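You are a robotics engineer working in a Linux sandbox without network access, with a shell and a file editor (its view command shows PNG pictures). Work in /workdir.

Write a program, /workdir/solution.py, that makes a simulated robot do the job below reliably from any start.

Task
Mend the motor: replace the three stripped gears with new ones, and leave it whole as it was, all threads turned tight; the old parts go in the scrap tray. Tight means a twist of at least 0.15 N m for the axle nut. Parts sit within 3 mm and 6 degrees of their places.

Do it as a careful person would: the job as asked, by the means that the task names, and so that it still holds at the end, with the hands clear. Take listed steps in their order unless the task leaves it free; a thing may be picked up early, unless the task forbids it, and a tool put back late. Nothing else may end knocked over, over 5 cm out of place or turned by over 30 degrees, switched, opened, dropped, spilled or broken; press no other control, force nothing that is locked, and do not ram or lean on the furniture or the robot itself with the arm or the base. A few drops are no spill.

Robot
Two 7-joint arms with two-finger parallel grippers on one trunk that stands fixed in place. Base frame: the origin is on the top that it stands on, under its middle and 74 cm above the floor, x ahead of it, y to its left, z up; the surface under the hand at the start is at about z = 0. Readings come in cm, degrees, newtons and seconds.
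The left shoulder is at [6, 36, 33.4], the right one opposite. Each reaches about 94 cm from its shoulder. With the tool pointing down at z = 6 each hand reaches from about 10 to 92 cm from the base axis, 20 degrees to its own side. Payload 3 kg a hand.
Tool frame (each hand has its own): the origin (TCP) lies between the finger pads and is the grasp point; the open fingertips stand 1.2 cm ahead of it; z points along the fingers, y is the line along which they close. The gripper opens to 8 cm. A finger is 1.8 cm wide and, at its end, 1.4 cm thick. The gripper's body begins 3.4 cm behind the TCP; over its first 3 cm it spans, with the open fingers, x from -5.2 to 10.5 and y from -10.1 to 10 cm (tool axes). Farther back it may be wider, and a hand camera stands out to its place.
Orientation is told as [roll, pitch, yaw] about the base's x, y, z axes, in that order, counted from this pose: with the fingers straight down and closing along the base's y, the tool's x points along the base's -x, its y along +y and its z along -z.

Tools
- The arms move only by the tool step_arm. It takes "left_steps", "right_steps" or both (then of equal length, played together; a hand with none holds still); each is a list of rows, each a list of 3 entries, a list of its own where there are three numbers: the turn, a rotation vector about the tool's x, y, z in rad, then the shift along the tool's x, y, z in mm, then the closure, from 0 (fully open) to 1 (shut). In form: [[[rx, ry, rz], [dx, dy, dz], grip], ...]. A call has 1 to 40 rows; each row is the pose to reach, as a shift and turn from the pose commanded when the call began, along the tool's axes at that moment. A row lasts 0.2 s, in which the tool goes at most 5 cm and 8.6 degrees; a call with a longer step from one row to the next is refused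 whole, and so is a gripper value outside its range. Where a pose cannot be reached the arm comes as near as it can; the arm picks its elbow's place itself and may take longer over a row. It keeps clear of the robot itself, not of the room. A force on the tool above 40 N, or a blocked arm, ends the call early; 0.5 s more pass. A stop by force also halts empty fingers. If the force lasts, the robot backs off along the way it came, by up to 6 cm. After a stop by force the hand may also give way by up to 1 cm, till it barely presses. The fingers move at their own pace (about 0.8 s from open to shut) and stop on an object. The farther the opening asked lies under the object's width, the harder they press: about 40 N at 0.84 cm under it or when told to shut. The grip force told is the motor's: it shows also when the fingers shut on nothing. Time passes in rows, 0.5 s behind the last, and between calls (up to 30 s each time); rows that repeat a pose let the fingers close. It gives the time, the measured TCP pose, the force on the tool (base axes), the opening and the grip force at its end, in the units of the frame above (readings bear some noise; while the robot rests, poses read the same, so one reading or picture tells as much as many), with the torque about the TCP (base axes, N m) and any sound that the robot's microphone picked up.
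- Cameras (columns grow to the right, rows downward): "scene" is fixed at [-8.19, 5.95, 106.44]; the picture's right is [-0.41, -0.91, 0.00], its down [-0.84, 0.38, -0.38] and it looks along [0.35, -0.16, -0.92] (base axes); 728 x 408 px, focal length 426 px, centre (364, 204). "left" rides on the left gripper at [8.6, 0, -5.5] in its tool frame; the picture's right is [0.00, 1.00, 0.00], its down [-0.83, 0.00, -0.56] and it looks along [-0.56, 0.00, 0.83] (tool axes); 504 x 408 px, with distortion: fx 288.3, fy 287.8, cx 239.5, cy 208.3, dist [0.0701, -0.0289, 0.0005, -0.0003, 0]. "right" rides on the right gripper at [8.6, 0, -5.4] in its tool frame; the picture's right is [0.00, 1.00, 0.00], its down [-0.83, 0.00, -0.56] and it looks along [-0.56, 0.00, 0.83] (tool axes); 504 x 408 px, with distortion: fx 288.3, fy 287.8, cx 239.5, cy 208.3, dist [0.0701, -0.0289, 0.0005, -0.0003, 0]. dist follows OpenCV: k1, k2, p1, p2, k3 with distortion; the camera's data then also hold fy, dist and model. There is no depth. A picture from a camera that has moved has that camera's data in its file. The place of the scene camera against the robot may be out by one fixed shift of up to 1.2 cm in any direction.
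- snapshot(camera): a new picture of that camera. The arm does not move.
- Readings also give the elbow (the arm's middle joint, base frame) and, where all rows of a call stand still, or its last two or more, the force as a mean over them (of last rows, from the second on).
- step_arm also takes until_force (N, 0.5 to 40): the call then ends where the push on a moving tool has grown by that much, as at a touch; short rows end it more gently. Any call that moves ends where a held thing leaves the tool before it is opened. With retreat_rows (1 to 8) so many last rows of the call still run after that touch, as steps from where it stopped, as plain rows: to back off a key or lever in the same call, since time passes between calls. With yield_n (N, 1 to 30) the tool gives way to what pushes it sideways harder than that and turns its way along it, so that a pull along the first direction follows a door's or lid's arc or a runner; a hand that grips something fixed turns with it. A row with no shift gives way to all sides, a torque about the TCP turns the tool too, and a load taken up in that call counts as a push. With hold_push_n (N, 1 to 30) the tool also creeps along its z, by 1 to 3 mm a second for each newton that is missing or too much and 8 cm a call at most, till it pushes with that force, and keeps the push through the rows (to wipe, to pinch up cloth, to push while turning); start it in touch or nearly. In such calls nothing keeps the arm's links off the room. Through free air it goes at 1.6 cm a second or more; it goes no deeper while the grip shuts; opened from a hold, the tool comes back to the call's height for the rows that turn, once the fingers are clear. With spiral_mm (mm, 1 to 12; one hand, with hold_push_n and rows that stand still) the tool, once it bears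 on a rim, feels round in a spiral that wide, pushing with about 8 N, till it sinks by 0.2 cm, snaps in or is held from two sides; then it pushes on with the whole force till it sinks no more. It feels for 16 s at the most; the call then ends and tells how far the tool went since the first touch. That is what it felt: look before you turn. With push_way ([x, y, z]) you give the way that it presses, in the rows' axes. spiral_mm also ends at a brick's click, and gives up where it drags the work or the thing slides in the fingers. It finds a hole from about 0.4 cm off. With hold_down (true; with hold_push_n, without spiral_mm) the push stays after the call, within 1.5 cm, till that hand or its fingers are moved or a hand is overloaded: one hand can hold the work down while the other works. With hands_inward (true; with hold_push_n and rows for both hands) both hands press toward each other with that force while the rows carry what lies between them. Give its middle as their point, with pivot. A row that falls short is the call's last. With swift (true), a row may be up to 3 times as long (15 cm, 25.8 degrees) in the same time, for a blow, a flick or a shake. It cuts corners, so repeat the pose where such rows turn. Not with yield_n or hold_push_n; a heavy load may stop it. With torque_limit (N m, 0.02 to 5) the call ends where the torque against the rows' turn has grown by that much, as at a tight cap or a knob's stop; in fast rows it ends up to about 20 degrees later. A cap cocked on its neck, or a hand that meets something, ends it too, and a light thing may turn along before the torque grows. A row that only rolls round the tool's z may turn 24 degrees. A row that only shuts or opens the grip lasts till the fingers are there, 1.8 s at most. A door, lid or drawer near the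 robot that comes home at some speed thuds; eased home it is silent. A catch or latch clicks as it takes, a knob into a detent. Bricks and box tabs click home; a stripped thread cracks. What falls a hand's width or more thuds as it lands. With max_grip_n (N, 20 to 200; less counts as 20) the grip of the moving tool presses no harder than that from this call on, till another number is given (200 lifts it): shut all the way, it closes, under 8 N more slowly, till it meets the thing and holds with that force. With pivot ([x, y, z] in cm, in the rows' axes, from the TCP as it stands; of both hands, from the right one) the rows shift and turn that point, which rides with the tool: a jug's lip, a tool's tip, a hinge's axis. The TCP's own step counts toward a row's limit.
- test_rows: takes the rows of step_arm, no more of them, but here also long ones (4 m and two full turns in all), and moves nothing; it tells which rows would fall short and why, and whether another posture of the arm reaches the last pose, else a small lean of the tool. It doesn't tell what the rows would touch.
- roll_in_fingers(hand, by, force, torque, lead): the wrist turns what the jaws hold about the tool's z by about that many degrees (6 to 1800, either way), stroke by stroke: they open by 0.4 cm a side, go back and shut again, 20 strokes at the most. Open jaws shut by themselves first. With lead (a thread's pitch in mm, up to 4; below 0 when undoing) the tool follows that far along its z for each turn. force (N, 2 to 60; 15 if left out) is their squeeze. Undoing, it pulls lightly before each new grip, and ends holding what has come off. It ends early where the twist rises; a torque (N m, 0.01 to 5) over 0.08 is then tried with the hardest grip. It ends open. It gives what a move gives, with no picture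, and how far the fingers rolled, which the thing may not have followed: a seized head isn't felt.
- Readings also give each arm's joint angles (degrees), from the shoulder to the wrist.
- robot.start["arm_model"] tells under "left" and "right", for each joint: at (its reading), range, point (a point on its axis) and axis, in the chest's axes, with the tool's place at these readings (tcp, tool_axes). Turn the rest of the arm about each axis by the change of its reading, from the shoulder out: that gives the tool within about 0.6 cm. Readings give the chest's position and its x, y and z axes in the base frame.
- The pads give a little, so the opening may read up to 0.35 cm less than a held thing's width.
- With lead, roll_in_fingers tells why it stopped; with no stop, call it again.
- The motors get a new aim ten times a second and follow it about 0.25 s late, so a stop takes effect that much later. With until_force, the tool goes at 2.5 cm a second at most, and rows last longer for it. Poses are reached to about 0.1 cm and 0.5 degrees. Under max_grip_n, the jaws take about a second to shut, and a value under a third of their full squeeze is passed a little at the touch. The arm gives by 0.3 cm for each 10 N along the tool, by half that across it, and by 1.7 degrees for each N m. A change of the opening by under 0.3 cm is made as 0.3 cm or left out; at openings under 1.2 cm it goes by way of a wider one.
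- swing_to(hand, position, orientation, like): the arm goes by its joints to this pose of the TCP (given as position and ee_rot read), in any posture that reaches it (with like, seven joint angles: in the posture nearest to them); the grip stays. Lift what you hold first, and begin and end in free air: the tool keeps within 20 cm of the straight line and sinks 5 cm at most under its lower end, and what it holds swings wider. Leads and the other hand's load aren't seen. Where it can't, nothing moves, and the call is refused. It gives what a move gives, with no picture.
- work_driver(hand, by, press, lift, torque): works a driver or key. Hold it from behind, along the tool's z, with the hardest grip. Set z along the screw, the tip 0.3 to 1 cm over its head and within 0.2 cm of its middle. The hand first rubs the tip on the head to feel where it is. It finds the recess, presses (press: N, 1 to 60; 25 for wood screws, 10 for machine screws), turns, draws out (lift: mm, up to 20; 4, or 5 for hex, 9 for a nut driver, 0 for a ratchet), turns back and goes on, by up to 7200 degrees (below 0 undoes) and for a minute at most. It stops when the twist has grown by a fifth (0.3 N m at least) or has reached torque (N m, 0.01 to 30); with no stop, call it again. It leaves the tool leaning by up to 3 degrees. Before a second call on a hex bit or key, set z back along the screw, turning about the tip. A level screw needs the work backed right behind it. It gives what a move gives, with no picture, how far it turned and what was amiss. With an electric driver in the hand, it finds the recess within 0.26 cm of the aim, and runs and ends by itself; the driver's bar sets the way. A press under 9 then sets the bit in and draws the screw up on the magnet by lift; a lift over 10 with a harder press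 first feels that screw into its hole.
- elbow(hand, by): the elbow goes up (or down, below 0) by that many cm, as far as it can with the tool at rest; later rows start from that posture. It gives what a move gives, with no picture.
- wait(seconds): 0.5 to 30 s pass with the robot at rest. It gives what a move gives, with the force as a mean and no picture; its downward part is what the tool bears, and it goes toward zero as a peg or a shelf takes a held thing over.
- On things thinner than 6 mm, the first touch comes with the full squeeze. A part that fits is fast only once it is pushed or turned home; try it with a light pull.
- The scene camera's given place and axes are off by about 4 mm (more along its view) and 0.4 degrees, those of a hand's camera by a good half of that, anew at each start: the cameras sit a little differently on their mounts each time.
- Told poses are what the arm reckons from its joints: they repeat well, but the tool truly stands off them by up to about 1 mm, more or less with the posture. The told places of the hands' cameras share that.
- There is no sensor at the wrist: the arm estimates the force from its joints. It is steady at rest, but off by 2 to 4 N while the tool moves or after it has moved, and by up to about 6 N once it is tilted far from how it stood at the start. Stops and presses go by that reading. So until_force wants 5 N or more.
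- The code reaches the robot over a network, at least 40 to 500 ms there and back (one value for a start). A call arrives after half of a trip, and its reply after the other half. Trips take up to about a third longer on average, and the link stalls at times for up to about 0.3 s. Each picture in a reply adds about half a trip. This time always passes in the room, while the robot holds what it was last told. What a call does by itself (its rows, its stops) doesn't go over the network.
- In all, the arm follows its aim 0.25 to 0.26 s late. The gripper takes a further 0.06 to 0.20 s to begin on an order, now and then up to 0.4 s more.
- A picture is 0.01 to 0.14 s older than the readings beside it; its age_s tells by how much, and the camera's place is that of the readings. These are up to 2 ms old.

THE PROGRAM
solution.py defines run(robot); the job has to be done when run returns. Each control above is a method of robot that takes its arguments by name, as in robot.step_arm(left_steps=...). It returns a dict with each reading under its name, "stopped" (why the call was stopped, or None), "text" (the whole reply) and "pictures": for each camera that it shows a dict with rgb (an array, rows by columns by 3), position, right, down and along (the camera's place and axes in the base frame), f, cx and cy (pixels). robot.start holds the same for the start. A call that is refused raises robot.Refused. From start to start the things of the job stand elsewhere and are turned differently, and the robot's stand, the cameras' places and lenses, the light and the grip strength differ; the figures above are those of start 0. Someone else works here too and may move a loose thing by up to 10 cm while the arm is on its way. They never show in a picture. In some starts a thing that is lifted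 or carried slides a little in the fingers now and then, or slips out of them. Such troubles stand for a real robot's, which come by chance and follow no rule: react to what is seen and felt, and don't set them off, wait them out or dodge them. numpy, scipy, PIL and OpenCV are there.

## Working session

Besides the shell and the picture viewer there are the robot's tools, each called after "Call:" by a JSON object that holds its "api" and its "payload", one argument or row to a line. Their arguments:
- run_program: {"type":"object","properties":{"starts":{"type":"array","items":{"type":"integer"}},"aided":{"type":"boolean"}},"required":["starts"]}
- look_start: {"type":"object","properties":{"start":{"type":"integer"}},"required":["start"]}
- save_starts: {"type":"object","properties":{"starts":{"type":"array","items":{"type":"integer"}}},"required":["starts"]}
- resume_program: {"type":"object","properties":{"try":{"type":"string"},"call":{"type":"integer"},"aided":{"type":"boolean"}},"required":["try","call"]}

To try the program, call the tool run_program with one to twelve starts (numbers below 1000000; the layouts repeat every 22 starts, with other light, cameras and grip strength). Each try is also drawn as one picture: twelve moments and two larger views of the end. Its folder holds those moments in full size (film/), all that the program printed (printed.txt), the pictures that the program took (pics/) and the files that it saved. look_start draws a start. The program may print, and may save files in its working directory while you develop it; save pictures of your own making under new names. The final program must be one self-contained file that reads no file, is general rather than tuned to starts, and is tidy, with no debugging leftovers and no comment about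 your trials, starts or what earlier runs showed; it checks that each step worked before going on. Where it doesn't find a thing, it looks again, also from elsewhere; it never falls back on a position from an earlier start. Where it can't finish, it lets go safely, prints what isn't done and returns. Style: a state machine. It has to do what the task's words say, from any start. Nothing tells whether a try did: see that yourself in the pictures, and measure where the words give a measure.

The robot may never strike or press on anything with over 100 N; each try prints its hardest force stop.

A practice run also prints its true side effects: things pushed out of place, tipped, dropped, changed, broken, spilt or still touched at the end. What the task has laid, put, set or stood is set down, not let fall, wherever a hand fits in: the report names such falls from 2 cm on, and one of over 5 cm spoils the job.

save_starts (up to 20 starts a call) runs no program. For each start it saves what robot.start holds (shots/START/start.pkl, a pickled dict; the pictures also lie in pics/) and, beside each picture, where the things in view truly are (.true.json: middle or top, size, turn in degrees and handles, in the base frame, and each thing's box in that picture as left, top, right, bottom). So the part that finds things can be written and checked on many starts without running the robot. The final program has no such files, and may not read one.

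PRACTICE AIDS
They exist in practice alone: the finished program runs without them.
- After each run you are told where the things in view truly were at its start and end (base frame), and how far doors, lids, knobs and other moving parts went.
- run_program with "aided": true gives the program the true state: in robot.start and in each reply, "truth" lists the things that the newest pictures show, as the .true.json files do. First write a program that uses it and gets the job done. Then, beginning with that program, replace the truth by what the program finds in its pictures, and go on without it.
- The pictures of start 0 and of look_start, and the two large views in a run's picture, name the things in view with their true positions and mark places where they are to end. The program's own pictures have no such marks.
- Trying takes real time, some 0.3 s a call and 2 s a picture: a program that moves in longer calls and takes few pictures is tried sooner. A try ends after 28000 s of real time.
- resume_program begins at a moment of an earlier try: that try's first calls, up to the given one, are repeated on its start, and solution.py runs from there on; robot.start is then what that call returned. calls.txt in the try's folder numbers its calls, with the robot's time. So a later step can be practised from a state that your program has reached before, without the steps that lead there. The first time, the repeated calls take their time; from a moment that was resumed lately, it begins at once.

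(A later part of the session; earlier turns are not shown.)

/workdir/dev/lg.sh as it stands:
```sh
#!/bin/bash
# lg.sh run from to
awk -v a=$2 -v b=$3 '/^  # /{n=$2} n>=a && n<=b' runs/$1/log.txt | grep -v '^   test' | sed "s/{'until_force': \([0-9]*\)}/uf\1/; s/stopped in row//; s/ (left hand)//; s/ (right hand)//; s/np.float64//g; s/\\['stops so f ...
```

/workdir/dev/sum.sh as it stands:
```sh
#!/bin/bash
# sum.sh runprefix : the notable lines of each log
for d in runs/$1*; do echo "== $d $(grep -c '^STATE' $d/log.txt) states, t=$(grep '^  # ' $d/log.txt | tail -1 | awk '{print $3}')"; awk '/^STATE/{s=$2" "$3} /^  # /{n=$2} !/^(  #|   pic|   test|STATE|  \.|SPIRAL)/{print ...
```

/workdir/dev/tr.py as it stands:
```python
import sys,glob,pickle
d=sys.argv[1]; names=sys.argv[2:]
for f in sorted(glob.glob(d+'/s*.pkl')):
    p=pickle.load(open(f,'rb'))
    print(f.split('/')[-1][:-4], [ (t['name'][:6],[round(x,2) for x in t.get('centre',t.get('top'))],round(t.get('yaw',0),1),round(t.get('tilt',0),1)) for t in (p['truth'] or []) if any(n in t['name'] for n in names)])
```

```bash
cd /workdir; cp -r src src_v10; dev/sum.sh 042 150 | grep -v "AGAIN\|real seconds\|is mended" | uniq -f1; 
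```

```text
== runs/042_start290 134 states, t=1089.1
  [347 fit axle] fit: the part has left the fingers
  [360 search axle] FOUND [ 62.1   42.08   0.     0.     0.   -53.18]
  [374 fit axle] fit: the part has left the fingers
  [390 search axle] FOUND [58.25 40.22  0.    0.    0.   57.51]
  [405 fit axle] fit: the part has left the fingers
  [418 search axle] FOUND [ 54.42  38.2    0.     0.     0.   112.84]
== runs/042_start296 113 states, t=912.3
  [176 scrap stripped] ROLLED OVER [ -85.5  -32.7  157.    92.1   14.2   57.6 -127.8]
== runs/042_start297 116 states, t=880.0
  [183 scrap stripped] scrap: the tray is not seen in its place
== runs/042_start298 119 states, t=1052.0
== runs/042_start299 119 states, t=968.4
  [192 reach_for_loose_part new] ROLLED OVER [-71.1 -37.8 137.  103.3  32.1  52.  -53.6]
== runs/042_start300 114 states, t=914.3
  [337 reach_for_loose_part axle] MOVED axle nut [ 37.98  26.31   0.     0.     0.   -22.26] [37.98 26.33 -0.    0.   -0.   13.4 ]
== runs/042_start301 113 states, t=919.9
  [324 fit spacer] CAUGHT spacer [ 0.01  0.01  0.96 -0.1   0.19  0.  ]
== runs/042_start302 114 states, t=817.6
  [90 set_aside hub] set_aside: the part has left the fingers
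  [95 search hub] FOUND in motor [14.99 -8.02  5.01 -0.02  0.06 10.17]
  [194 lift stripped] lift: the part has left the fingers
  [211 search stripped] FOUND in motor [ 16.71  -5.01   9.02   0.     0.   418.43]
  [219 grasp stripped] grasp: the fingers did not close on the part
  [378 withdraw stripped] Not done: scrap stripped gear, fit new gear, fit new gear, fit new gear, fit retaining plate, fit hub shell, fit spacer, fit
== runs/042_start303 113 states, t=929.7
== runs/042_start304 119 states, t=896.2
  [90 lift hub] lift: the part has left the fingers
  [95 search hub] FOUND in motor [14.98 -7.96  5.05 -0.02  0.03 10.12]
== runs/042_start305 113 states, t=1025.0
  [286 fit retaining] TWIST retaining plate 1 [ 0.05  0.03  0.77 -0.1   0.3  -0.11]
  [288 fit retaining] TWIST retaining plate -1 [ 0.04 -0.02  0.85  0.1  -0.4   1.19]
  [290 fit retaining] TWIST retaining plate 2 [ 0.02 -0.01  0.69  0.3   0.3  -1.31]
  [292 fit retaining] TWIST retaining plate -2 [ 0.02  0.01  0.85 -0.2  -0.2   1.99]
== runs/042_start306 119 states, t=1029.2
```

```bash
cd /workdir && dev/lg.sh 042_start302 186 232 330 | grep -v "^STATE" | sed 's/out of reach, approached as far as the arm can/OOR/' | cut -c1-220;  python dev/tr.py runs/042_start302 "stripped gear" "hub motor core" | sed -n '15,19p;30,42p' | cut -c1-260; dev/lg.sh 042_start302 368 378 200 | grep -v "^STATE"
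```

```text
  # 187 469.4 r851 elbow {'by': 15} [20.9,13.59,7.72] [0.3,12.5,-14.9] [-2.4,1.8,-1.2] 5.43 [18.8,-4.8,40.0,171.2,28.5,24.6,16.3]  
  # 189 473.3 r855   [16.68,-5.15,19.15] [0.0,-0.1,49.7] [-1.9,-0.5,-0.2] 5.43 [3.4,-23.9,75.1,148.8,34.7,43.3,100.0]  
  # 190 474.9 r857   [16.7,-5.05,11.9] [0.0,-0.1,49.6] [-1.8,0.4,-0.7] 5.43 [-26.3,-17.7,107.6,149.9,36.0,29.5,99.4]  
  # 191 477.2 r860  uf7 [16.73,-5.13,9.7] [0.0,0.0,49.6] [-1.7,1.7,0.7] 5.43 [-34.9,-20.9,117.6,148.8,42.7,27.7,94.7]  
  # 193 478.9 r863   [16.7,-5.11,9.69] [0.1,-0.1,49.6] [-3.4,6.9,2.2] 4.21 [-34.9,-20.9,117.5,148.8,42.6,28.0,94.7]  
  # 194 481.3 r868   [15.98,-4.77,12.18] [1.3,0.0,49.5] [-1.1,-0.9,0.6] 0.0 [-23.3,-17.1,104.9,150.2,35.2,31.1,100.3] STOP  5: the held thing left the tool 
lift: the part has left the fingers
   pic s030_recover_stripped (call 195)
  # 196 482.9 r870   [15.97,-4.75,12.19] [1.2,0.0,49.5] [-1.6,-0.4,0.7] 5.36 [-23.2,-17.0,104.8,150.3,35.2,31.0,100.4]  
  # 198 485.6 r872   [15.99,-4.79,19.17] [1.2,0.1,49.6] [-1.1,0.7,-0.3] 5.36 [4.5,-24.8,74.4,149.0,36.0,45.1,99.5]  
  # 199 488.4 r874   [15.95,-4.73,42.0] [1.2,0.0,49.6] [-1.4,0.8,-0.7] 5.36 [15.9,-39.8,46.9,129.2,28.4,82.7,100.3]  
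  # 200 492.5 r877 swing_to  [40.41,11.92,45.94] [0.1,-0.2,-75.0] [-2.1,-1.0,-0.8] 5.36 [34.4,-25.4,0.5,125.9,0.3,79.4,-40.3]  
  # 202 497.6 r883   [14.9,-7.95,21.28] [-0.1,0.1,-119.8] [0.2,-0.9,-1.0] 7.98 [53.0,-6.9,25.8,145.4,4.6,41.0,-44.6]  
   pic s031_search_stripped (call 203)
  # 204 499.0 r885 elbow {'by': 15} [14.9,-7.95,21.26] [0.0,0.1,-119.9] [0.5,-1.2,-0.8] 7.98 [53.0,-6.9,25.8,145.5,4.6,40.9,-44.7]  
  # 206 503.1 r890   [15.01,-8.06,21.22] [-0.1,-0.1,149.7] [-0.9,-2.0,-1.2] 7.98 [58.4,-6.3,20.2,145.3,3.3,40.9,-134.3]  
   pic s032_search_stripped (call 207)
  # 208 504.4 r892 elbow {'by': 15} [15.01,-8.06,21.22] [-0.1,-0.1,149.8] [-0.9,-2.0,-1.2] 7.98 [58.4,-6.4,20.2,145.3,3.3,40.9,-134.2]  
  # 210 509.8 r899   [15.03,-7.94,21.19] [-0.1,-0.1,-64.6] [-0.3,-0.2,0.8] 7.98 [47.4,-7.2,31.3,145.6,5.8,40.6,9.5]  
  # 211 511.6 r901   [14.98,-8.06,21.26] [-0.1,0.0,-29.7] [-0.1,-0.4,0.0] 7.98 [44.5,-7.2,34.3,145.3,6.4,40.8,44.0]  
   pic s033_search_stripped (call 212)
FOUND in motor [ 16.71  -5.01   9.02   0.     0.   418.43]
  # 213 513.1 r904 elbow {'by': 15} [14.98,-8.07,21.25] [-0.1,0.0,-29.8] [-0.1,-0.5,0.2] 7.98 [44.5,-7.2,34.3,145.3,6.4,40.8,43.9]  
  # 215 517.2 r908   [16.64,-5.15,19.14] [0.0,-0.1,49.6] [-0.8,-1.0,-0.9] 5.36 [38.9,-9.0,37.6,150.5,9.0,37.0,118.6]  
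  # 216 519.0 r910   [16.73,-5.07,12.66] [0.0,0.0,49.5] [-0.4,0.7,-1.3] 5.36 [-31.5,-9.3,110.3,151.3,19.6,26.8,110.9]  
  # 217 521.2 r912  uf7 [16.68,-5.09,10.45] [0.0,-0.1,50.0] [-0.6,-1.7,0.3] 5.36 [-38.2,-15.7,119.4,150.1,32.8,25.8,102.1]  
  # 219 523.1 r914   [16.87,-5.27,10.53] [-0.2,0.3,50.0] [4.2,-4.2,0.6] 3.8 [-38.9,-15.7,119.8,149.8,33.3,25.6,101.4]  
grasp: the fingers did not close on the part
   pic s034_recover_stripped (call 220)
  # 221 524.9 r917   [16.87,-5.27,10.53] [-0.1,0.3,50.0] [-0.4,0.0,-0.7] 5.41 [-38.9,-15.7,119.8,149.8,33.3,25.7,101.3]  
  # 223 527.7 r921   [16.65,-5.23,19.08] [0.0,-0.1,49.9] [-1.8,-0.2,-1.4] 5.41 [4.1,-22.5,74.4,148.9,32.9,42.4,101.7]  
  # 224 530.5 r924   [16.81,-5.16,41.96] [0.0,-0.1,50.0] [-2.2,0.0,-0.7] 5.41 [16.1,-38.5,46.8,129.0,27.3,80.7,101.1]  
  # 225 534.7 r929 swing_to  [40.44,11.91,46.05] [-0.1,-0.2,-75.0] [-0.6,0.0,-1.1] 5.41 [34.1,-25.3,0.6,125.6,0.5,79.6,-40.5]  
  # 227 539.9 r935   [16.69,-5.09,35.8] [0.2,-0.4,49.6] [-1.0,-1.8,-0.5] 5.41 [18.5,-36.0,49.4,136.6,27.8,71.3,101.7]  
  # 228 541.6 r936   [16.67,-5.15,19.21] [0.0,0.1,50.0] [1.9,-0.5,-0.3] 5.41 [8.3,-19.0,69.8,149.4,27.9,40.9,105.2]  
  # 229 543.2 r938   [16.68,-5.09,12.67] [0.2,0.0,49.5] [-2.2,-1.0,-0.4] 5.41 [-23.2,-16.4,103.8,150.1,33.1,30.2,101.4]  
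  # 230 545.5 r940  uf7 [16.72,-5.16,10.42] [-0.2,0.2,49.9] [-2.8,0.6,-2.2] 5.41 [-33.0,-19.3,115.2,149.4,40.1,27.6,96.7]  
  # 232 547.2 r942   [16.89,-5.3,10.47] [-0.5,0.0,49.7] [2.4,-6.9,-1.4] 3.8 [-33.1,-19.6,115.2,149.2,40.0,27.6,96.6]  
grasp: the fingers did not close on the part
   pic s035_recover_stripped (call 233)
s014_carry_hub [('hub mo', [15.0, -8.0, 8.0], -90.0, 0)]
s015_recover_hub [('hub mo', [15.0, -8.0, 8.0], -90.0, 0)]
s016_search_hub [('hub mo', [15.0, -8.0, 8.0], -90.0, 0)]
s017_carry_hub [('hub mo', [15.0, -8.0, 8.0], -90.0, 0)]
s018_set_aside_hub [('hub mo', [15.0, -8.0, 8.0], -90.0, 0)]
s029_scrap_stripped [('stripp', [24.1, 9.9, 1.0], -74.0, 0), ('stripp', [20.8, 13.6, 1.0], -15.0, 0), ('hub mo', [15.0, -8.0, 8.0], -90.0, 0)]
s030_recover_stripped [('stripp', [24.1, 9.9, 1.0], -74.0, 0), ('stripp', [20.8, 13.6, 1.0], -15.0, 0), ('stripp', [17.1, -5.1, 8.9], 85.0, 0), ('hub mo', [15.3, -8.0, 8.0], -92.0, 0)]
s031_search_stripped [('stripp', [17.1, -5.1, 8.9], 85.0, 0), ('hub mo', [15.3, -8.0, 8.0], -92.0, 0)]
s032_search_stripped [('stripp', [24.1, 9.9, 1.0], -74.0, 0), ('stripp', [20.8, 13.6, 1.0], -15.0, 0), ('stripp', [17.1, -5.1, 8.9], 85.0, 0), ('hub mo', [15.3, -8.0, 8.0], -92.0, 0)]
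s033_search_stripped [('stripp', [24.1, 9.9, 1.0], -74.0, 0), ('stripp', [20.8, 13.6, 1.0], -15.0, 0), ('stripp', [17.1, -5.1, 8.9], 85.0, 0), ('hub mo', [15.3, -8.0, 8.0], -92.0, 0)]
s034_recover_stripped [('stripp', [24.1, 9.9, 1.0], -74.0, 0), ('stripp', [17.1, -5.1, 8.9], 86.0, 1), ('hub mo', [15.3, -8.0, 8.0], -92.0, 0)]
s035_recover_stripped [('stripp', [24.1, 9.9, 1.0], -74.0, 0), ('stripp', [17.1, -5.1, 8.9], 86.0, 1), ('hub mo', [15.3, -8.0, 8.0], -92.0, 0)]
s036_recover_stripped [('stripp', [24.1, 9.9, 1.0], -74.0, 0), ('stripp', [17.1, -5.1, 8.9], 86.0, 1), ('hub mo', [15.3, -7.9, 8.0], -92.0, 0)]
s037_recover_stripped [('stripp', [24.1, 9.9, 1.0], -74.0, 0), ('stripp', [17.1, -5.1, 9.0], 85.0, 2), ('hub mo', [15.3, -7.9, 8.0], -92.0, 0)]
s038_recover_stripped [('stripp', [24.1, 9.9, 1.0], -74.0, 0), ('stripp', [17.1, -5.1, 8.9], 86.0, 1), ('hub mo', [15.3, -7.9, 8.0], -92.0, 0)]
s039_recover_stripped [('stripp', [24.1, 9.9, 1.0], -74.0, 0), ('stripp', [17.1, -5.1, 8.9], 86.0, 1), ('hub mo', [15.3, -7.9, 8.0], -92.0, 0)]
s040_recover_stripped [('stripp', [24.1, 9.9, 1.0], -74.0, 0), ('stripp', [17.1, -5.1, 8.9], 86.0, 1), ('hub mo', [15.3, -7.9, 8.0], -92.0, 0)]
s041_recover_stripped [('stripp', [24.1, 9.9, 1.0], -74.0, 0), ('stripp', [17.1, -5.1, 8.9], 86.0, 1), ('hub mo', [15.3, -7.9, 8.0], -92.0, 0)]
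  # 368 801.1 r1233 swing_to  [40.42,11.88,45.97] [0.2,0.1,-75.0] [-1.3,0.3,-0.7] 5.41 [33.6,-25.3,1.2,125.8,0.3,79.5,-40.3]  
  # 370 806.3 r1239   [16.64,-5.06,36.08] [0.1,0.1,49.7] [-2.4,-0.3,-0.8] 5.41 [19.6,-35.9,48.3,136.7,27.7,71.3,102.0]  
  # 371 808.0 r1241   [16.67,-5.2,19.18] [0.1,0.1,49.7] [-1.6,-0.7,0.1] 5.41 [9.2,-18.0,68.8,149.4,26.5,40.4,105.9]  
  # 372 809.6 r1243   [16.76,-5.08,12.55] [0.0,0.1,49.7] [-1.2,0.1,-1.7] 5.41 [-23.7,-16.4,104.3,150.2,33.5,29.9,101.1]  
  # 373 811.9 r1245  uf7 [16.71,-5.13,10.49] [0.0,0.1,49.6] [-2.8,-1.6,-0.3] 5.41 [-32.8,-19.3,114.8,149.3,39.8,28.1,96.7]  
  # 375 813.8 r1249   [16.86,-5.28,10.6] [-0.4,0.0,49.6] [2.7,-3.3,1.3] 3.8 [-32.7,-19.5,114.7,149.1,39.6,27.9,96.8]  
grasp: the fingers did not close on the part
  # 377 816.6 r1254   [16.7,-5.2,19.12] [-0.3,-0.1,49.7] [-1.9,-0.8,-1.5] 3.8 [3.5,-23.6,75.0,148.9,34.3,42.8,100.4]  
  # 378 817.6 r1256   [16.68,-5.2,24.22] [-0.3,0.0,49.7] [-1.2,0.6,-1.1] 3.8 [10.9,-30.3,64.7,146.4,34.7,53.0,99.3]  
Not done: scrap stripped gear, fit new gear, fit new gear, fit new gear, fit retaining plate, fit hub shell, fit spacer, fit axle nut
real seconds 1256
```

```bash
cd /workdir; ls; wc src/*; cat src/d_job.py
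```

```text
__pycache__
build.sh
dev
pics
runs
shots
solution.py
src
src_v1
src_v10
src_v2
src_v3
src_v4
src_v5
src_v6
src_v7
src_v8
src_v9
start0
v
  162   770  5676 src/a_head.py
  205  1104  9588 src/b_arm.py
  510  3421 27549 src/c_eyes.py
  833  5050 43763 src/d_job.py
 1710 10345 86576 total
# ---------------------------------------------------------------- the job

CRUISE = AXLE_TOP + 3.3      # height of the TCP that clears the axle with a small part in hand
LOOKOUT = 40.0               # height of the TCP for a wide view
HOVER = 6.0                  # of the TCP over a grip, for the last look
TRAY_HOVER = 12.0            # likewise over the tray, to see all of it
PATIENCE = 14                # setbacks, searches and second tries in one move before the job is given up
NUT_TORQUE = 0.3             # N m
MOST_TWIST = 70              # of the upper arm, past which raising the elbow no longer takes it back
FAR_OUT = 50                 # distance from the shoulder past which the forearm reaches over other things
LEANS = (-19, 45)            # the range of the hand's pitch with the fingertips at the table


@dataclass(eq=False)
class Part:
    kind: Kind
    pin: int = None             # which of the three pins a gear belongs on
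    home: np.ndarray = None     # its pose in the motor
    pose: np.ndarray = None     # where it was last known to be
    in_motor: bool = True
    fallen: bool = False        # whether it came to lie there by a slip

    @property
    def upright(self):
        return slant(frame(self.pose)) < 1


def grip_pose(kind, pose, yaw, lean):
    """The hand's pose on an upright part."""
    height = kind.grip_height + (0 if kind.lean else 0.25 * abs(np.sin(np.radians(lean))))
    return pose_at(pose[:2] + (0.12 * heading(yaw) if kind.lean else 0), pose[2] + height, yaw, lean)


class Job:
    """A state machine: each state is a method that returns the next one."""

    def __init__(self, robot):
        self.robot = robot
        self.arms = {name: Arm(robot, name) for name in SIDES}
        self.arm = self.arms['left']
        self.nut, self.spacer, self.shell, self.plate = (Part(kind) for kind in (NUT, SPACER, SHELL, PLATE))
        self.old = [Part(OLD_GEAR, pin) for pin in range(3)]
        self.new = [Part(NEW_GEAR, pin, in_motor=False) for pin in range(3)]
        covers = [self.nut, self.spacer, self.shell, self.plate]
        self.parts = covers + self.old + self.new
        self.moves = ([(part, self.set_aside) for part in covers] + [(part, self.scrap) for part in self.old]
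                      + [(part, self.fit) for part in self.new + covers[::-1]])
        self.axle = self.leaflet = self.tray = self.pegs = self.bench = self.lettering = self.shell_spot = None
        self.held = None        # the frame of the held part, seen from the hand
        self.grip = None        # the hand's pose for the coming grasp
        self.goal = None        # of the last travel
        self.setbacks, self.failed_goals = 0, []
        self.unchecked = list(self.old)

    def run(self):
        state = self.find_motor
        while state:
            state = self.attempt(state) if self.setbacks <= PATIENCE else self.give_up()

    def attempt(self, state):
        print('STATE', state.__name__, self.moves[0][0].kind.name if self.moves else '')  # dev
        try:
            return state()
        except (Setback, self.robot.Refused) as setback:
            print(f'{state.__name__}: {setback}')
            if isinstance(setback, Slipped) and self.held is not None:
                self.part.pose, self.held = pose_of(frame(self.arm.pose) @ self.held), None
                self.part.in_motor, self.part.fallen = False, True
            elif self.goal is not None:
                self.failed_goals.append(self.goal)
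            self.setbacks += 1
            return self.recover

    @property
    def part(self):
        return self.moves[0][0] if self.moves else None

    @property
    def destination(self):
        return self.moves[0][1]

    def move_done(self):
        self.moves.pop(0)
        self.setbacks, self.failed_goals = 0, []
        return self.next_move

    # ------------------------------------------------ getting about

    def obstacles(self):
        """For each known thing but the part in work, a function that gives the gap to it."""
        things = [post([2, 0], 6, 12), post([-1, 0], 3, 90)]
        things += [post(xy, radius, top) for xy in SHOULDERS.values() for radius, top in ((10.6, 14), (9.8, 45))]
        if self.bench is not None:
            things += [self.bench.wall, board_slab(self.pegs)]
        if self.leaflet is not None:
            things.append(leaflet_wedge(self.leaflet))
        if self.tray is not None:
            things.append(tray_walls(self.tray))
        if self.axle is not None:
            things += [post(self.axle, 7, SHELL.seat + SHELL_DECK - 0.3 if self.shell.in_motor else OLD_GEAR.seat - 0.3),
                       post(self.axle, 1.7, AXLE_TOP)]
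        for part in self.parts:
            if part is not self.part and part.pose is not None:
                kind, z = part.kind, part.pose[2]
                things += [post(part.pose, kind.radius, z + min(kind.height, SHELL_DECK) - 0.3), post(part.pose, 1.1, z + kind.height)]
        return things

    def gaps(self, points, poses):
        """The least gap to each obstacle as the hand, with these points on it, goes through the poses."""
        poses = np.atleast_2d(poses)
        placed = riding(points, poses)
        gaps = [gap(placed).min() for gap in [table_top, *self.obstacles()]]
        if self.leaflet is not None:
            gaps.append(leaflet_wedge(self.leaflet)(forearm_points(self.arm, poses)).min())
        return np.array(gaps)

    def clutter_gap(self, points, pose):
        placed = np.hstack([riding(points, pose[None]), forearm_points(self.arm, pose[None])])
        return self.bench.clutter(placed).min()

    def outline(self):
        """Points on the hand and on what it holds."""
        points = hand_points(max(self.arm.width, self.arm.opening))
        return points if self.held is None else np.vstack([points, carried(self.held, self.part.kind.rims())])

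    def exposure(self, line):
        """For how far along a line the held part, if it slipped, would fall on or against the leaflet."""
        if self.held is None:
            return 0.0
        track = np.array(line)[:, :3] * [1, 1, 0]
        near = 1 - leaflet_wedge(self.leaflet)(track[1:]) / (self.part.kind.radius + 6)
        return distance(track[1:], track[:-1]) @ np.clip(near, 0, 1)

    def routes(self, goal):
        """Clear ways to a pose, the best first: up, across by one corner at most, and down."""
        start, points = self.arm.pose, self.outline()
        wanted = np.minimum(2.5, self.gaps(points, [start, goal]) - 0.15)
        across = bearing(goal - start) + 90
        sides = (0, 180) if distance(start, goal) > 15 else range(0, 360, 60)
        asides = [np.zeros(2)] + [by * heading(across + side) for by in (4, 8, 13) for side in sides]
        options = []
        for height, aside in product(max(start[2], goal[2]) + np.array([0, 3, 6, 9, 12, 16, 20, 26]), asides):
            corners = start, (start + goal) / 2 + np.r_[aside, 0, 0, 0, 0], goal
            path = [*[self.arm.drawn_in(at_height(corner, height)) for corner in corners], goal]
            line = line_through([start, *path], step=1.5, turn=8)
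            cost = height + 0.3 * np.linalg.norm(aside) + 3 * cramp(self.arm, line) + 0.6 * self.exposure(line)
            options.append((cost, (path, line)))
        return (path for path, line in cheapest_first(options) if np.all(self.gaps(points, line) >= wanted))

    def way_to(self, goals, above):
        """The first of the goals that the arm can reach, and a path to so far above it.
        Goals like those that have led to a setback come last."""
        def failures(goal):
            return sum(np.all(abs(wrap(goal - failed)) < [2.5, 2.5, 2.5, 10, 10, 35]) for failed in self.failed_goals)
        for goal in sorted(goals, key=failures):
            for path in islice(self.routes(raised(goal, above(goal) if callable(above) else above)), 3):
                if self.arm.can_follow([*path, goal]):
                    return goal, path
        raise Setback('no way leads there')

    def travel(self, goals, above):
        """Goes to so far above one of the goals and returns that goal.
        Far out, the arm does not go down with its elbow rolled over, since the forearm would hang low."""
        arm, step = self.arm, 3.5 if self.held is None else 2.5
        if self.held is None and arm.twist > MOST_TWIST:
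            arm.untwist()
        elif 12 < arm.twist <= MOST_TWIST:
            arm.raise_elbow()
        for untwisted in (False, True):
            self.goal, path = self.way_to(goals, above)
            if distance(self.goal, arm.shoulder) < FAR_OUT:
                break
            arm.move(*path[:-1], step=step)
            path = path[-1:]
            if arm.twist <= MOST_TWIST:
                break
            if untwisted:
                raise Setback('the elbow rolls over on the way')
            print('ROLLED OVER', arm.joints)  # dev
            arm.untwist()
        arm.move(*path, step=step)
        return self.goal

    def look_from(self, xy, yaw, z=LOOKOUT):
        self.travel([pose_at(xy, z, option) for option in self.arm.yaws(np.array(xy), yaw)], 0)
        return View(self.arm)

    def viewpoints(self, point, aways, earlier=()):
        """The hand's poses that show a point from so far away and from another side than the earlier views, the best first."""
        arm, points, costs = self.arm, self.outline(), []
        yaws = [yaw for yaw in arm.yaws(point, 0, 30) if all(abs(wrap(yaw - other)) > 55 for other in earlier)]
        for away, lean, yaw, aside in product(aways, (0, 25), yaws, np.array([[0, 0], [-0.6, 0], [0, 0.5], [0, -0.5]])):
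            pose = pose_at([0, 0], 0, yaw, lean)
            pose[:3] = point - carried(frame(pose), np.r_[away * aside + [0.5, 0], -away])
            if self.gaps(points, pose).min() > 2:
                sight = np.linspace(carried(frame(pose), arm.camera_place), point, 60)
                sight = sight[np.linalg.norm(sight - point, axis=1) > 1.2]
                blocked = min(gap(sight).min() for gap in self.obstacles()) < -0.1
                effort = lean / 5 + abs(yaw - arm.pose[5]) / 40 + 3 * cramp(arm, pose)
                costs.append((away + effort + 6 * aside.any() + 20 * blocked, pose))
        return cheapest_first(costs)

    def look_at(self, point, aways, earlier=()):
        self.travel(self.viewpoints(point, aways, earlier)[:10], 0)
        return View(self.arm)

    def ranked(self, poses, points, handicap=lambda pose: 0):
        """The poses with enough room for the hand on its way down, the most comfortable first."""
        costs = []
        for pose in poses:
            line = [raised(pose, by) for by in np.linspace(0, HOVER, 4)]
            room = self.gaps(points, line).min()
            if room > 0.3:
                crowded = max(0, 1 - self.clutter_gap(points, pose)) if self.bench.room(pose) > 0 else 0
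                twist = abs(pose[5] - self.arm.easy_yaw(pose))
                cost = 4 * max(0, 2.5 - room) + crowded + 2 * cramp(self.arm, line) + twist / 120 + abs(pose[4]) / 6
                costs.append((cost + handicap(pose), pose))
        return cheapest_first(costs)

    def motor_grips(self, part):
        """The hand's poses on a part that sits in the motor, the best first."""
        kind, home = part.kind, part.home
        if part.pin is not None:
            wishes = [bearing(home[:2] - self.axle) + off for off in (0, 10, -10, 20, -20)]
        elif kind is PLATE:
            wishes = sorted(wrap(home[5] + 60 + np.array([0, 120, 240])), key=abs)
        else:
            wishes = -self.arm.side * np.array([120, 150, 180, 90])
        return [grip_pose(kind, home, yaw, kind.lean) for wish in wishes for yaw in self.arm.yaws(home, wish)]

    def bench_grips(self, part):
        """The hand's poses on a loose part, the best first."""
        kind, pose = part.kind, part.pose
        if not part.upright:
            return self.righting_grips(part)
        if kind is PLATE:
            yaws = self.arm.yaws(pose, pose[5] + 60, 120)
        elif kind is SHELL:
            yaws = [yaw for grip in self.motor_grips(part) for yaw in self.arm.yaws(pose, pose[5] + grip[5] - part.home[5])]
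        else:
            yaws = self.arm.yaws(pose, pose[5], 60 if kind is NUT else 15)
        points = hand_points(kind.width + 1.4)
        usual, leaning = ([grip_pose(kind, pose, yaw, lean) for lean in leans for yaw in yaws]
                          for leans in ([kind.lean], [lean for lean in (0, 15, 30, *LEANS) if abs(lean - kind.lean) > 5]))
        askew = [turned(grip, by) for grip in usual + leaning for by in (-15, 15)] if kind is NUT else []
        return [grip for grips in (usual, leaning, askew) for grip in self.ranked(grips, points)[:10]]

    def righting_grips(self, part):
        """The hand's poses on a part that has tipped, first those from which a turn of the wrist brings it nearest to upright."""
        kind, matrix = part.kind, frame(part.pose)
        place = carried(matrix, np.array([0, 0, kind.grip_height if slant(matrix) < 45 else kind.height / 2]))
        place[2] = max(place[2], max(kind.lowest(part.pose), 0) + 1.5)
        pitches = np.array([frame(pose_at(place, 0, 0, pitch))[2, :3] for pitch in np.linspace(*LEANS, 33)])

        def handicap(grip):
            up = matrix[:3, 2] @ frame(grip)[:3, :3]
            return np.degrees(np.arccos(np.clip(pitches @ up, -1, 1)).min()) / 2 + 20 * abs(up[1])

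        grips = [pose_at(place, place[2] + 0.004 * abs(lean), yaw, lean)
                 for lean in (0, 15, 30, *LEANS) for yaw in self.arm.yaws(place, bearing(matrix[:3, 2]), 15)]
        return self.ranked(grips, hand_points(kind.width + 1.8), handicap)[:25]

    def parking(self, part):
        """Spots on the bare table for a part, each with a yaw of the hand, the best first."""
        arm, kind = self.arm, part.kind
        spots = np.stack(np.meshgrid(np.arange(20, 70, 2.0), np.arange(-70, 71, 2.0), [0.5]), -1).reshape(-1, 3)
        around = np.min([gap(spots) for gap in [self.bench.room, *self.obstacles()]], 0) - kind.radius
        if self.shell.in_motor and part is not self.shell:
            around = np.minimum(around, distance(spots, self.shell_spot) - SHELL.radius - kind.radius - 1)
        usable = (around > 1.2) & (abs(distance(spots, arm.shoulder) - 45) < 17)
        points, found = hand_points(kind.width + 1.4), []
        for spot, free in zip(spots[usable], around[usable]):
            cost = distance(spot, self.axle) + 1.5 * max(0, 17 - leaflet_wedge(self.leaflet)(spot)) + max(0, 5 - free)
            for turn in (-60, -30, 0, 30, 60) if kind.lean else (0, 45, 90):
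< truncated lines 301-549 >
...oint, view)
                if seen is None:
                    continue
                print('FOUND', seen)  # dev
                within_reach = bool(self.bench_grips(replace(part, pose=seen)))
                scrapped = self.destination == self.scrap and self.in_tray(part.kind.middle(seen))
                if scrapped and not (part.fallen and within_reach and self.setbacks < PATIENCE // 2):
                    part.pose = seen
                    return self.move_done
                if within_reach:
                    part.pose = seen
                    return self.reach_for_loose_part
        self.setbacks += PATIENCE // 2
        raise Setback(f'{part.kind.name} not found')

    def grasp(self):
        arm, part = self.arm, self.part
        arm.move(raised(self.grip, 2.2), step=1.5)
        arm.feel_to(self.grip, step=0.3)
        if arm.pose[2] > self.grip[2] + 0.25:
            raise Setback('the fingers do not get down to the part')
        if not arm.can_follow([raised(arm.pose, HOVER)]):
            raise Setback('the arm could not lift the part from there')
        if part.kind is NUT and part.in_motor:
            return self.unscrew
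        arm.set_opening(0)
        if abs(arm.width - part.kind.width) > (0.3 if part.upright else 1.15):
            raise Setback('the fingers did not close on the part')
        return self.lift

    def unscrew(self):
        for _ in range(12):
            stop = self.arm.roll(-1080)
            self.part.pose = pose_at(self.axle, self.arm.pose[2] - NUT.grip_height, self.arm.pose[5])
            if 'come off' in stop:
                return self.lift
        raise Setback('the nut does not come off')

    def lift(self):
        arm, part, kind = self.arm, self.part, self.part.kind
        self.held = np.linalg.inv(frame(arm.pose)) @ frame(part.pose)
        unscrewed = kind is NUT and part.in_motor
        rise = AXLE_TOP + 1.5 - part.pose[2] if part.in_motor else 5
        part.in_motor = False
        arm.move(raised(arm.pose, 2.5), step=0.5)
        arm.move(raised(arm.pose, max(rise - 2.5, 0.5)), step=1.5)
        if unscrewed:
            arm.unwind()
        return self.carry

    def carry(self):
        """A part that sits badly in the fingers is laid down and taken anew."""
        known = self.measure_held()
        roll, pitch = self.hand_with_yaw(self.axle, 0, 0)[3:5] - [0, self.part.kind.lean]
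        least, most = self.part.kind.leeway
        if not known or self.destination == self.fit and not (least < pitch < most and abs(roll) < min(most, 8)):
            self.setbacks += 1
            return self.set_aside
        return self.destination

    # ------------------------------------------------ states: placing a part

    def hand_for(self, pose, yaw_near):
        """The hand's pose that puts the held part at a pose."""
        return pose_of(frame(pose) @ np.linalg.inv(self.held), yaw_near)

    def hand_with_yaw(self, xy, z, yaw):
        """The hand's pose, near a yaw, that holds the part level at a place."""
        up = self.held[:3, 2]
        hand = np.r_[0, 0, 0, np.degrees(np.arctan2([up[1], -up[0]], [max(up[2], 0.5), up[2]])), yaw]
        hand[:3] = np.r_[xy[:2], z] - (frame(hand) @ self.held)[:3, 3]
        return hand

    def setting_down(self, xy, z, yaw, tip=0.0):
        """The hand's pose with the part on a surface, as near to level, or to the given tip, as the hand can lean."""
        hand = self.hand_with_yaw(xy, z, yaw)
        hand[3:5] = np.clip(hand[3:5] + [0, tip], [-8, LEANS[0] - 1], [8, LEANS[1] + 1])
        low = self.outline()
        return raised(hand, z - carried(frame(hand), low[low[:, 2] < 3])[:, 2].min())

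    def put_down(self, pose, slack=0.3):
        """Lowers the part till it touches, no more than the slack too early, and lets go."""
        self.arm.move(raised(pose, 3.4), step=1.5)
        self.arm.feel_to(raised(pose, 1.0), step=0.3)
        for _ in range(2):
            self.arm.feel_to(raised(pose, -0.5), step=0.12, force=6)
            if self.arm.pose[2] < pose[2] + slack:
                return self.let_go(HOVER)
        raise Setback('something lies in the way')

    def let_go(self, rise):
        arm, part = self.arm, self.part
        part.pose, part.fallen, self.held = pose_of(frame(arm.pose) @ self.held), False, None
        arm.set_opening(part.kind.opening)
        arm.move(raised(arm.pose, rise), step=1.5)

    def set_aside(self):
        part, spots = self.part, self.parking(self.part)
        poses = [self.setting_down(spot, 0, yaw) for spot, yaw in spots[:30:3]]
        if poses and abs(poses[0][4] - part.kind.lean) > 5:
            poses = [self.setting_down(spot, 0, yaw) for spot, _ in spots[:90:5] for yaw in self.arm.yaws(spot, 0, 30)]
            poses = self.ranked(poses, self.outline(), lambda pose: distance(pose, spots[0][0]) / 8)[:20]
        yaw = self.travel(poses, HOVER)[5]
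        spot = pose_of(frame(self.arm.pose) @ self.held)
        slack = 0.3 if self.measure_held() else 3
        self.put_down(self.setting_down(spot, 0, yaw), slack)
        seen = self.sightings(View(self.arm), part, at_height(part.pose, 0), 3) if slant(frame(part.pose)) < 12 else None
        if not seen:
            return self.search
        part.pose = seen[0]
        return self.move_done if self.destination == self.set_aside else self.next_move

    @property
    def scrapped(self):
        return [gear for gear in self.old if not gear.in_motor and gear is not self.part]

    def look_at_tray(self):
        """A view of the whole tray. If the tray has been moved, what it holds has gone along."""
        view = self.look_at(self.tray[:3], (22, 30, 38))
        found = locate(view, NEAR_TRAY, self.tray, 12, turn=45)
        before, self.tray = self.tray, found[0][1] if found else self.tray
        print('  . TRAY', found[:1], before)  # dev
        if distance(self.tray, before) > 1.2 or abs(self.tray[5] - before[5]) > 6:
            print('TRAY MOVED', self.tray)  # dev
            for gear in self.scrapped:
                gear.pose = pose_of(frame(self.tray) @ np.linalg.inv(frame(before)) @ frame(gear.pose))
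        return view

    def scrap_poses(self):
        """The hand's poses that lay the held gear on the tray's floor, then those that lay it on another gear."""
        arm, points = self.arm, hand_points(OLD_GEAR.opening)
        spots = [carried(frame(self.tray), np.array([along, across, TRAY_FLOOR]))
                 for along in np.linspace(-6.9, 6.9, 7) for across in np.linspace(-3.4, 3.4, 5)]
        spots = [spot for spot in spots if all(distance(spot, gear.pose) > 4.7 for gear in self.scrapped)]
        stacks = [gear.pose[:3] + [0, 0, OLD_GEAR.height] for gear in self.scrapped
                  if gear.upright and sum(distance(gear.pose, other.pose) < 2 for other in self.scrapped) == 1]
        poses = []
        for places in (sorted(spots, key=lambda spot: -distance(spot, arm.shoulder))[:12], stacks):
            options = [self.setting_down(place, place[2], yaw, tip)
                       for place in places for yaw in arm.yaws(place, 0, 15) for tip in (0, 12, 24, 36)]
            options = [pose for pose in options if cramp(arm, [pose, raised(pose, TRAY_HOVER)]) < 2.5]
            poses += self.ranked(options, points)[:12]
        return poses

    def scrap(self):
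        arm, part = self.arm, self.part
        if self.setbacks:
            self.look_at_tray()
        pose = self.travel(self.scrap_poses(), TRAY_HOVER)
        if not self.setbacks and not tray_floor_round(View(arm), (frame(pose) @ self.held)[:2, 3]):
            raise Setback('the tray is not seen in its place')
        self.put_down(pose)
        stacked = any(distance(part.pose, gear.pose) < 2 for gear in self.scrapped)
        view = View(arm)
        seen = locate(view, SHAPES[OLD_GEAR], pose_at(part.pose, TRAY_FLOOR + stacked * OLD_GEAR.height), 2.5)
        if not seen:
            return self.search
        part.pose = seen[0][1]
        if not tray_floor_round(view, part.pose):
            raise Setback('the gear does not lie in the tray')
        return self.move_done

    def seat_pose(self, yaw):
        """The hand's pose, near a yaw, that holds the part in its place in the motor."""
        kind, home = self.part.kind, self.part.home
        hand = self.hand_with_yaw(home, kind.seat, yaw)
        if kind in (NUT, SPACER):
            return hand
        natural = pose_of(frame(hand) @ self.held)[5]
        turn = wrap(home[5] - natural, 360 if kind is SHELL else SHAPES[kind].period)
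        return self.hand_for(pose_at(home, kind.seat, natural + turn), yaw + turn)

    def fit(self):
        arm, part, kind = self.arm, self.part, self.part.kind
        goal = self.travel([self.seat_pose(grip[5]) for grip in self.motor_grips(part)], AXLE_TOP + 1.8 - kind.seat)
        if not self.measure_held():
            raise Setback('the part is not seen in the fingers')
        goal = self.seat_pose(goal[5])
        entry = raised(goal, kind.entry - kind.seat)
        arm.move(raised(entry, 1.2), step=1.5)
        arm.move(raised(entry, 0.4), step=0.4)
        for force in (7, 10):
            arm.feel_to(raised(entry, -0.6), step=0.1, force=force)
            if arm.pose[2] < entry[2] - (0.15 if kind is NUT else 0.35):
                break
            print('AGAIN', kind.name, arm.pose - entry)  # dev
        else:
            print('SPIRAL', kind.name, arm.pose - entry)  # dev
            arm.feel_round(3)
            if arm.pose[2] > entry[2] - 0.15:
                raise Setback('the bore does not find its post')
        if kind is NUT:
            return self.screw_on
        self.push_home(goal)
        print('  . FIT', kind.name, arm.pose - goal)  # dev
        part.in_motor = True
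        self.let_go(CRUISE - arm.pose[2])
        return self.check_seat

    def push_home(self, goal):
        """Slides the part down its post. Where it catches, the hand feels round; where it is keyed, the hand twists."""
        arm, kind = self.arm, self.part.kind
        twists = [sign * by * (1.7 if kind is NEW_GEAR else 1) for by in (1, 2, 3, 4) for sign in (1, -1)]
        twist = 0
        for _ in range(10):
            arm.feel_to(raised(turned(goal, twist), -0.1), step=0.2, force=10)
            short = arm.pose[2] - goal[2]
            if short < 0.35:
                return
            if abs(short - kind.keyed) > 0.25:
                print('CAUGHT', kind.name, arm.pose - goal)  # dev
                arm.feel_round(2)
                if arm.pose[2] - goal[2] < 0.35 or arm.pose[2] - goal[2] > short - 0.1:
                    break
            elif twists:
                twist = twists.pop(0)
                print('TWIST', kind.name, twist, arm.pose - goal)  # dev
                arm.move(raised(arm.pose, 0.3), at_height(turned(goal, twist), arm.pose[2] + 0.4), step=0.2)
        if arm.pose[2] > goal[2] + 0.55:
            raise Setback('it does not go home')

    def screw_on(self):
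        arm, nut = self.arm, self.nut
        self.held, nut.in_motor = None, True
        for _ in range(12):
            stop = arm.roll(1080, torque=NUT_TORQUE)
            print('  . ROLL', stop, arm.pose[2])  # dev
            if 'twist' in stop:
                break
        nut.pose = pose_at(self.axle, arm.pose[2] - NUT.grip_height)
        arm.opening = NUT.opening
        arm.move(at_height(arm.pose, CRUISE + 1), step=1.5)
        arm.unwind()
        if 'twist' not in stop:
            raise Setback('the nut does not come tight')
        return self.check_seat

    def check_seat(self):
        part = self.part
        for turn in (0, 40, -40, 80):
            yaw = self.arm.pose[5] if not turn else -120 * self.arm.side + turn
            upright = not turn and abs(self.arm.pose[4]) < 20
            seen = self.seen_in_motor(part, None if upright else self.look_from(self.axle, yaw, CRUISE + 1))
            if seen is not None:
                print('  . SEAT', part.kind.name, seen - part.home)  # dev
                part.pose = seen
                if self.sits(part, seen):
                    return self.move_done
        if seen is None:
            part.in_motor = False
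            return self.search
        raise Setback('it does not sit in its place')

    # ------------------------------------------------ states: setbacks and the end

    def rise_clear(self):
        """Goes straight up, leaning away from the robot's nearer base where that is in the way."""
        arm = self.arm
        below = arm.pose[2] - pose_of(frame(arm.pose) @ self.held)[2] if self.held is not None else 1.5
        height = AXLE_TOP + 1.8 + below if self.axle is None or distance(arm.pose, self.axle) < 12 else HOVER + 2 + below
        if arm.pose[2] > height:
            return
        base = min(SHOULDERS.values(), key=lambda xy: distance(xy, arm.pose))
        starts = [leaned(arm.pose, bearing(arm.pose[:2] - base), by) for by in (0, 6, 12)]
        paths = [[start, arm.drawn_in(at_height(start, height))] for start in starts]
        arm.move(*next(filter(arm.can_follow, paths), paths[0]), step=1.0)

    def recover(self):
        arm = self.arm
        View(arm)  # dev
        if self.held is None and arm.opening == 0:
            arm.set_opening(self.part.kind.opening)
        self.rise_clear()
        if arm.twist > MOST_TWIST or self.setbacks % 4 == 3:
            arm.untwist()
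        if self.held is not None:
            return self.carry
        return self.search if self.shell_spot is not None and self.moves and not self.part.in_motor else self.next_move

    def give_up(self):
        """Puts down what the hand holds and withdraws."""
        self.attempt(self.rise_clear)
        if self.held is not None:
            self.attempt(self.set_aside)
        self.attempt(self.withdraw)
        print('Not done:', ', '.join(f'{move.__name__} {part.kind.name}' for part, move in self.moves) or 'the last check')
        return None

    def withdraw(self):
        if self.held is not None:
            self.arm.feel_to(raised(self.arm.pose, -carried(frame(self.arm.pose), self.outline())[:, 2].min()))
            self.let_go(HOVER)
        self.arm.move(self.arm.drawn_in(at_height(self.arm.pose, max(self.arm.pose[2], CRUISE + 5))))

    def finish(self):
        """Looks once more whether the old gears still lie in the tray, and leaves the hand clear of everything."""
        view = self.look_at_tray() if self.unchecked else None
        while self.unchecked:
            gear = self.unchecked.pop()
            top = carried(frame(gear.pose), SHAPES[OLD_GEAR].face)
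            if (view.coloured('red', top) + view.coloured('table', top)).mean() > 0.6:
                print('RECHECK', gear.pose)  # dev
                self.moves = [(gear, self.scrap)]
                return self.search
        self.withdraw()
        print('The motor is mended.')
        return None


def run(robot):
    Job(robot).run()
```

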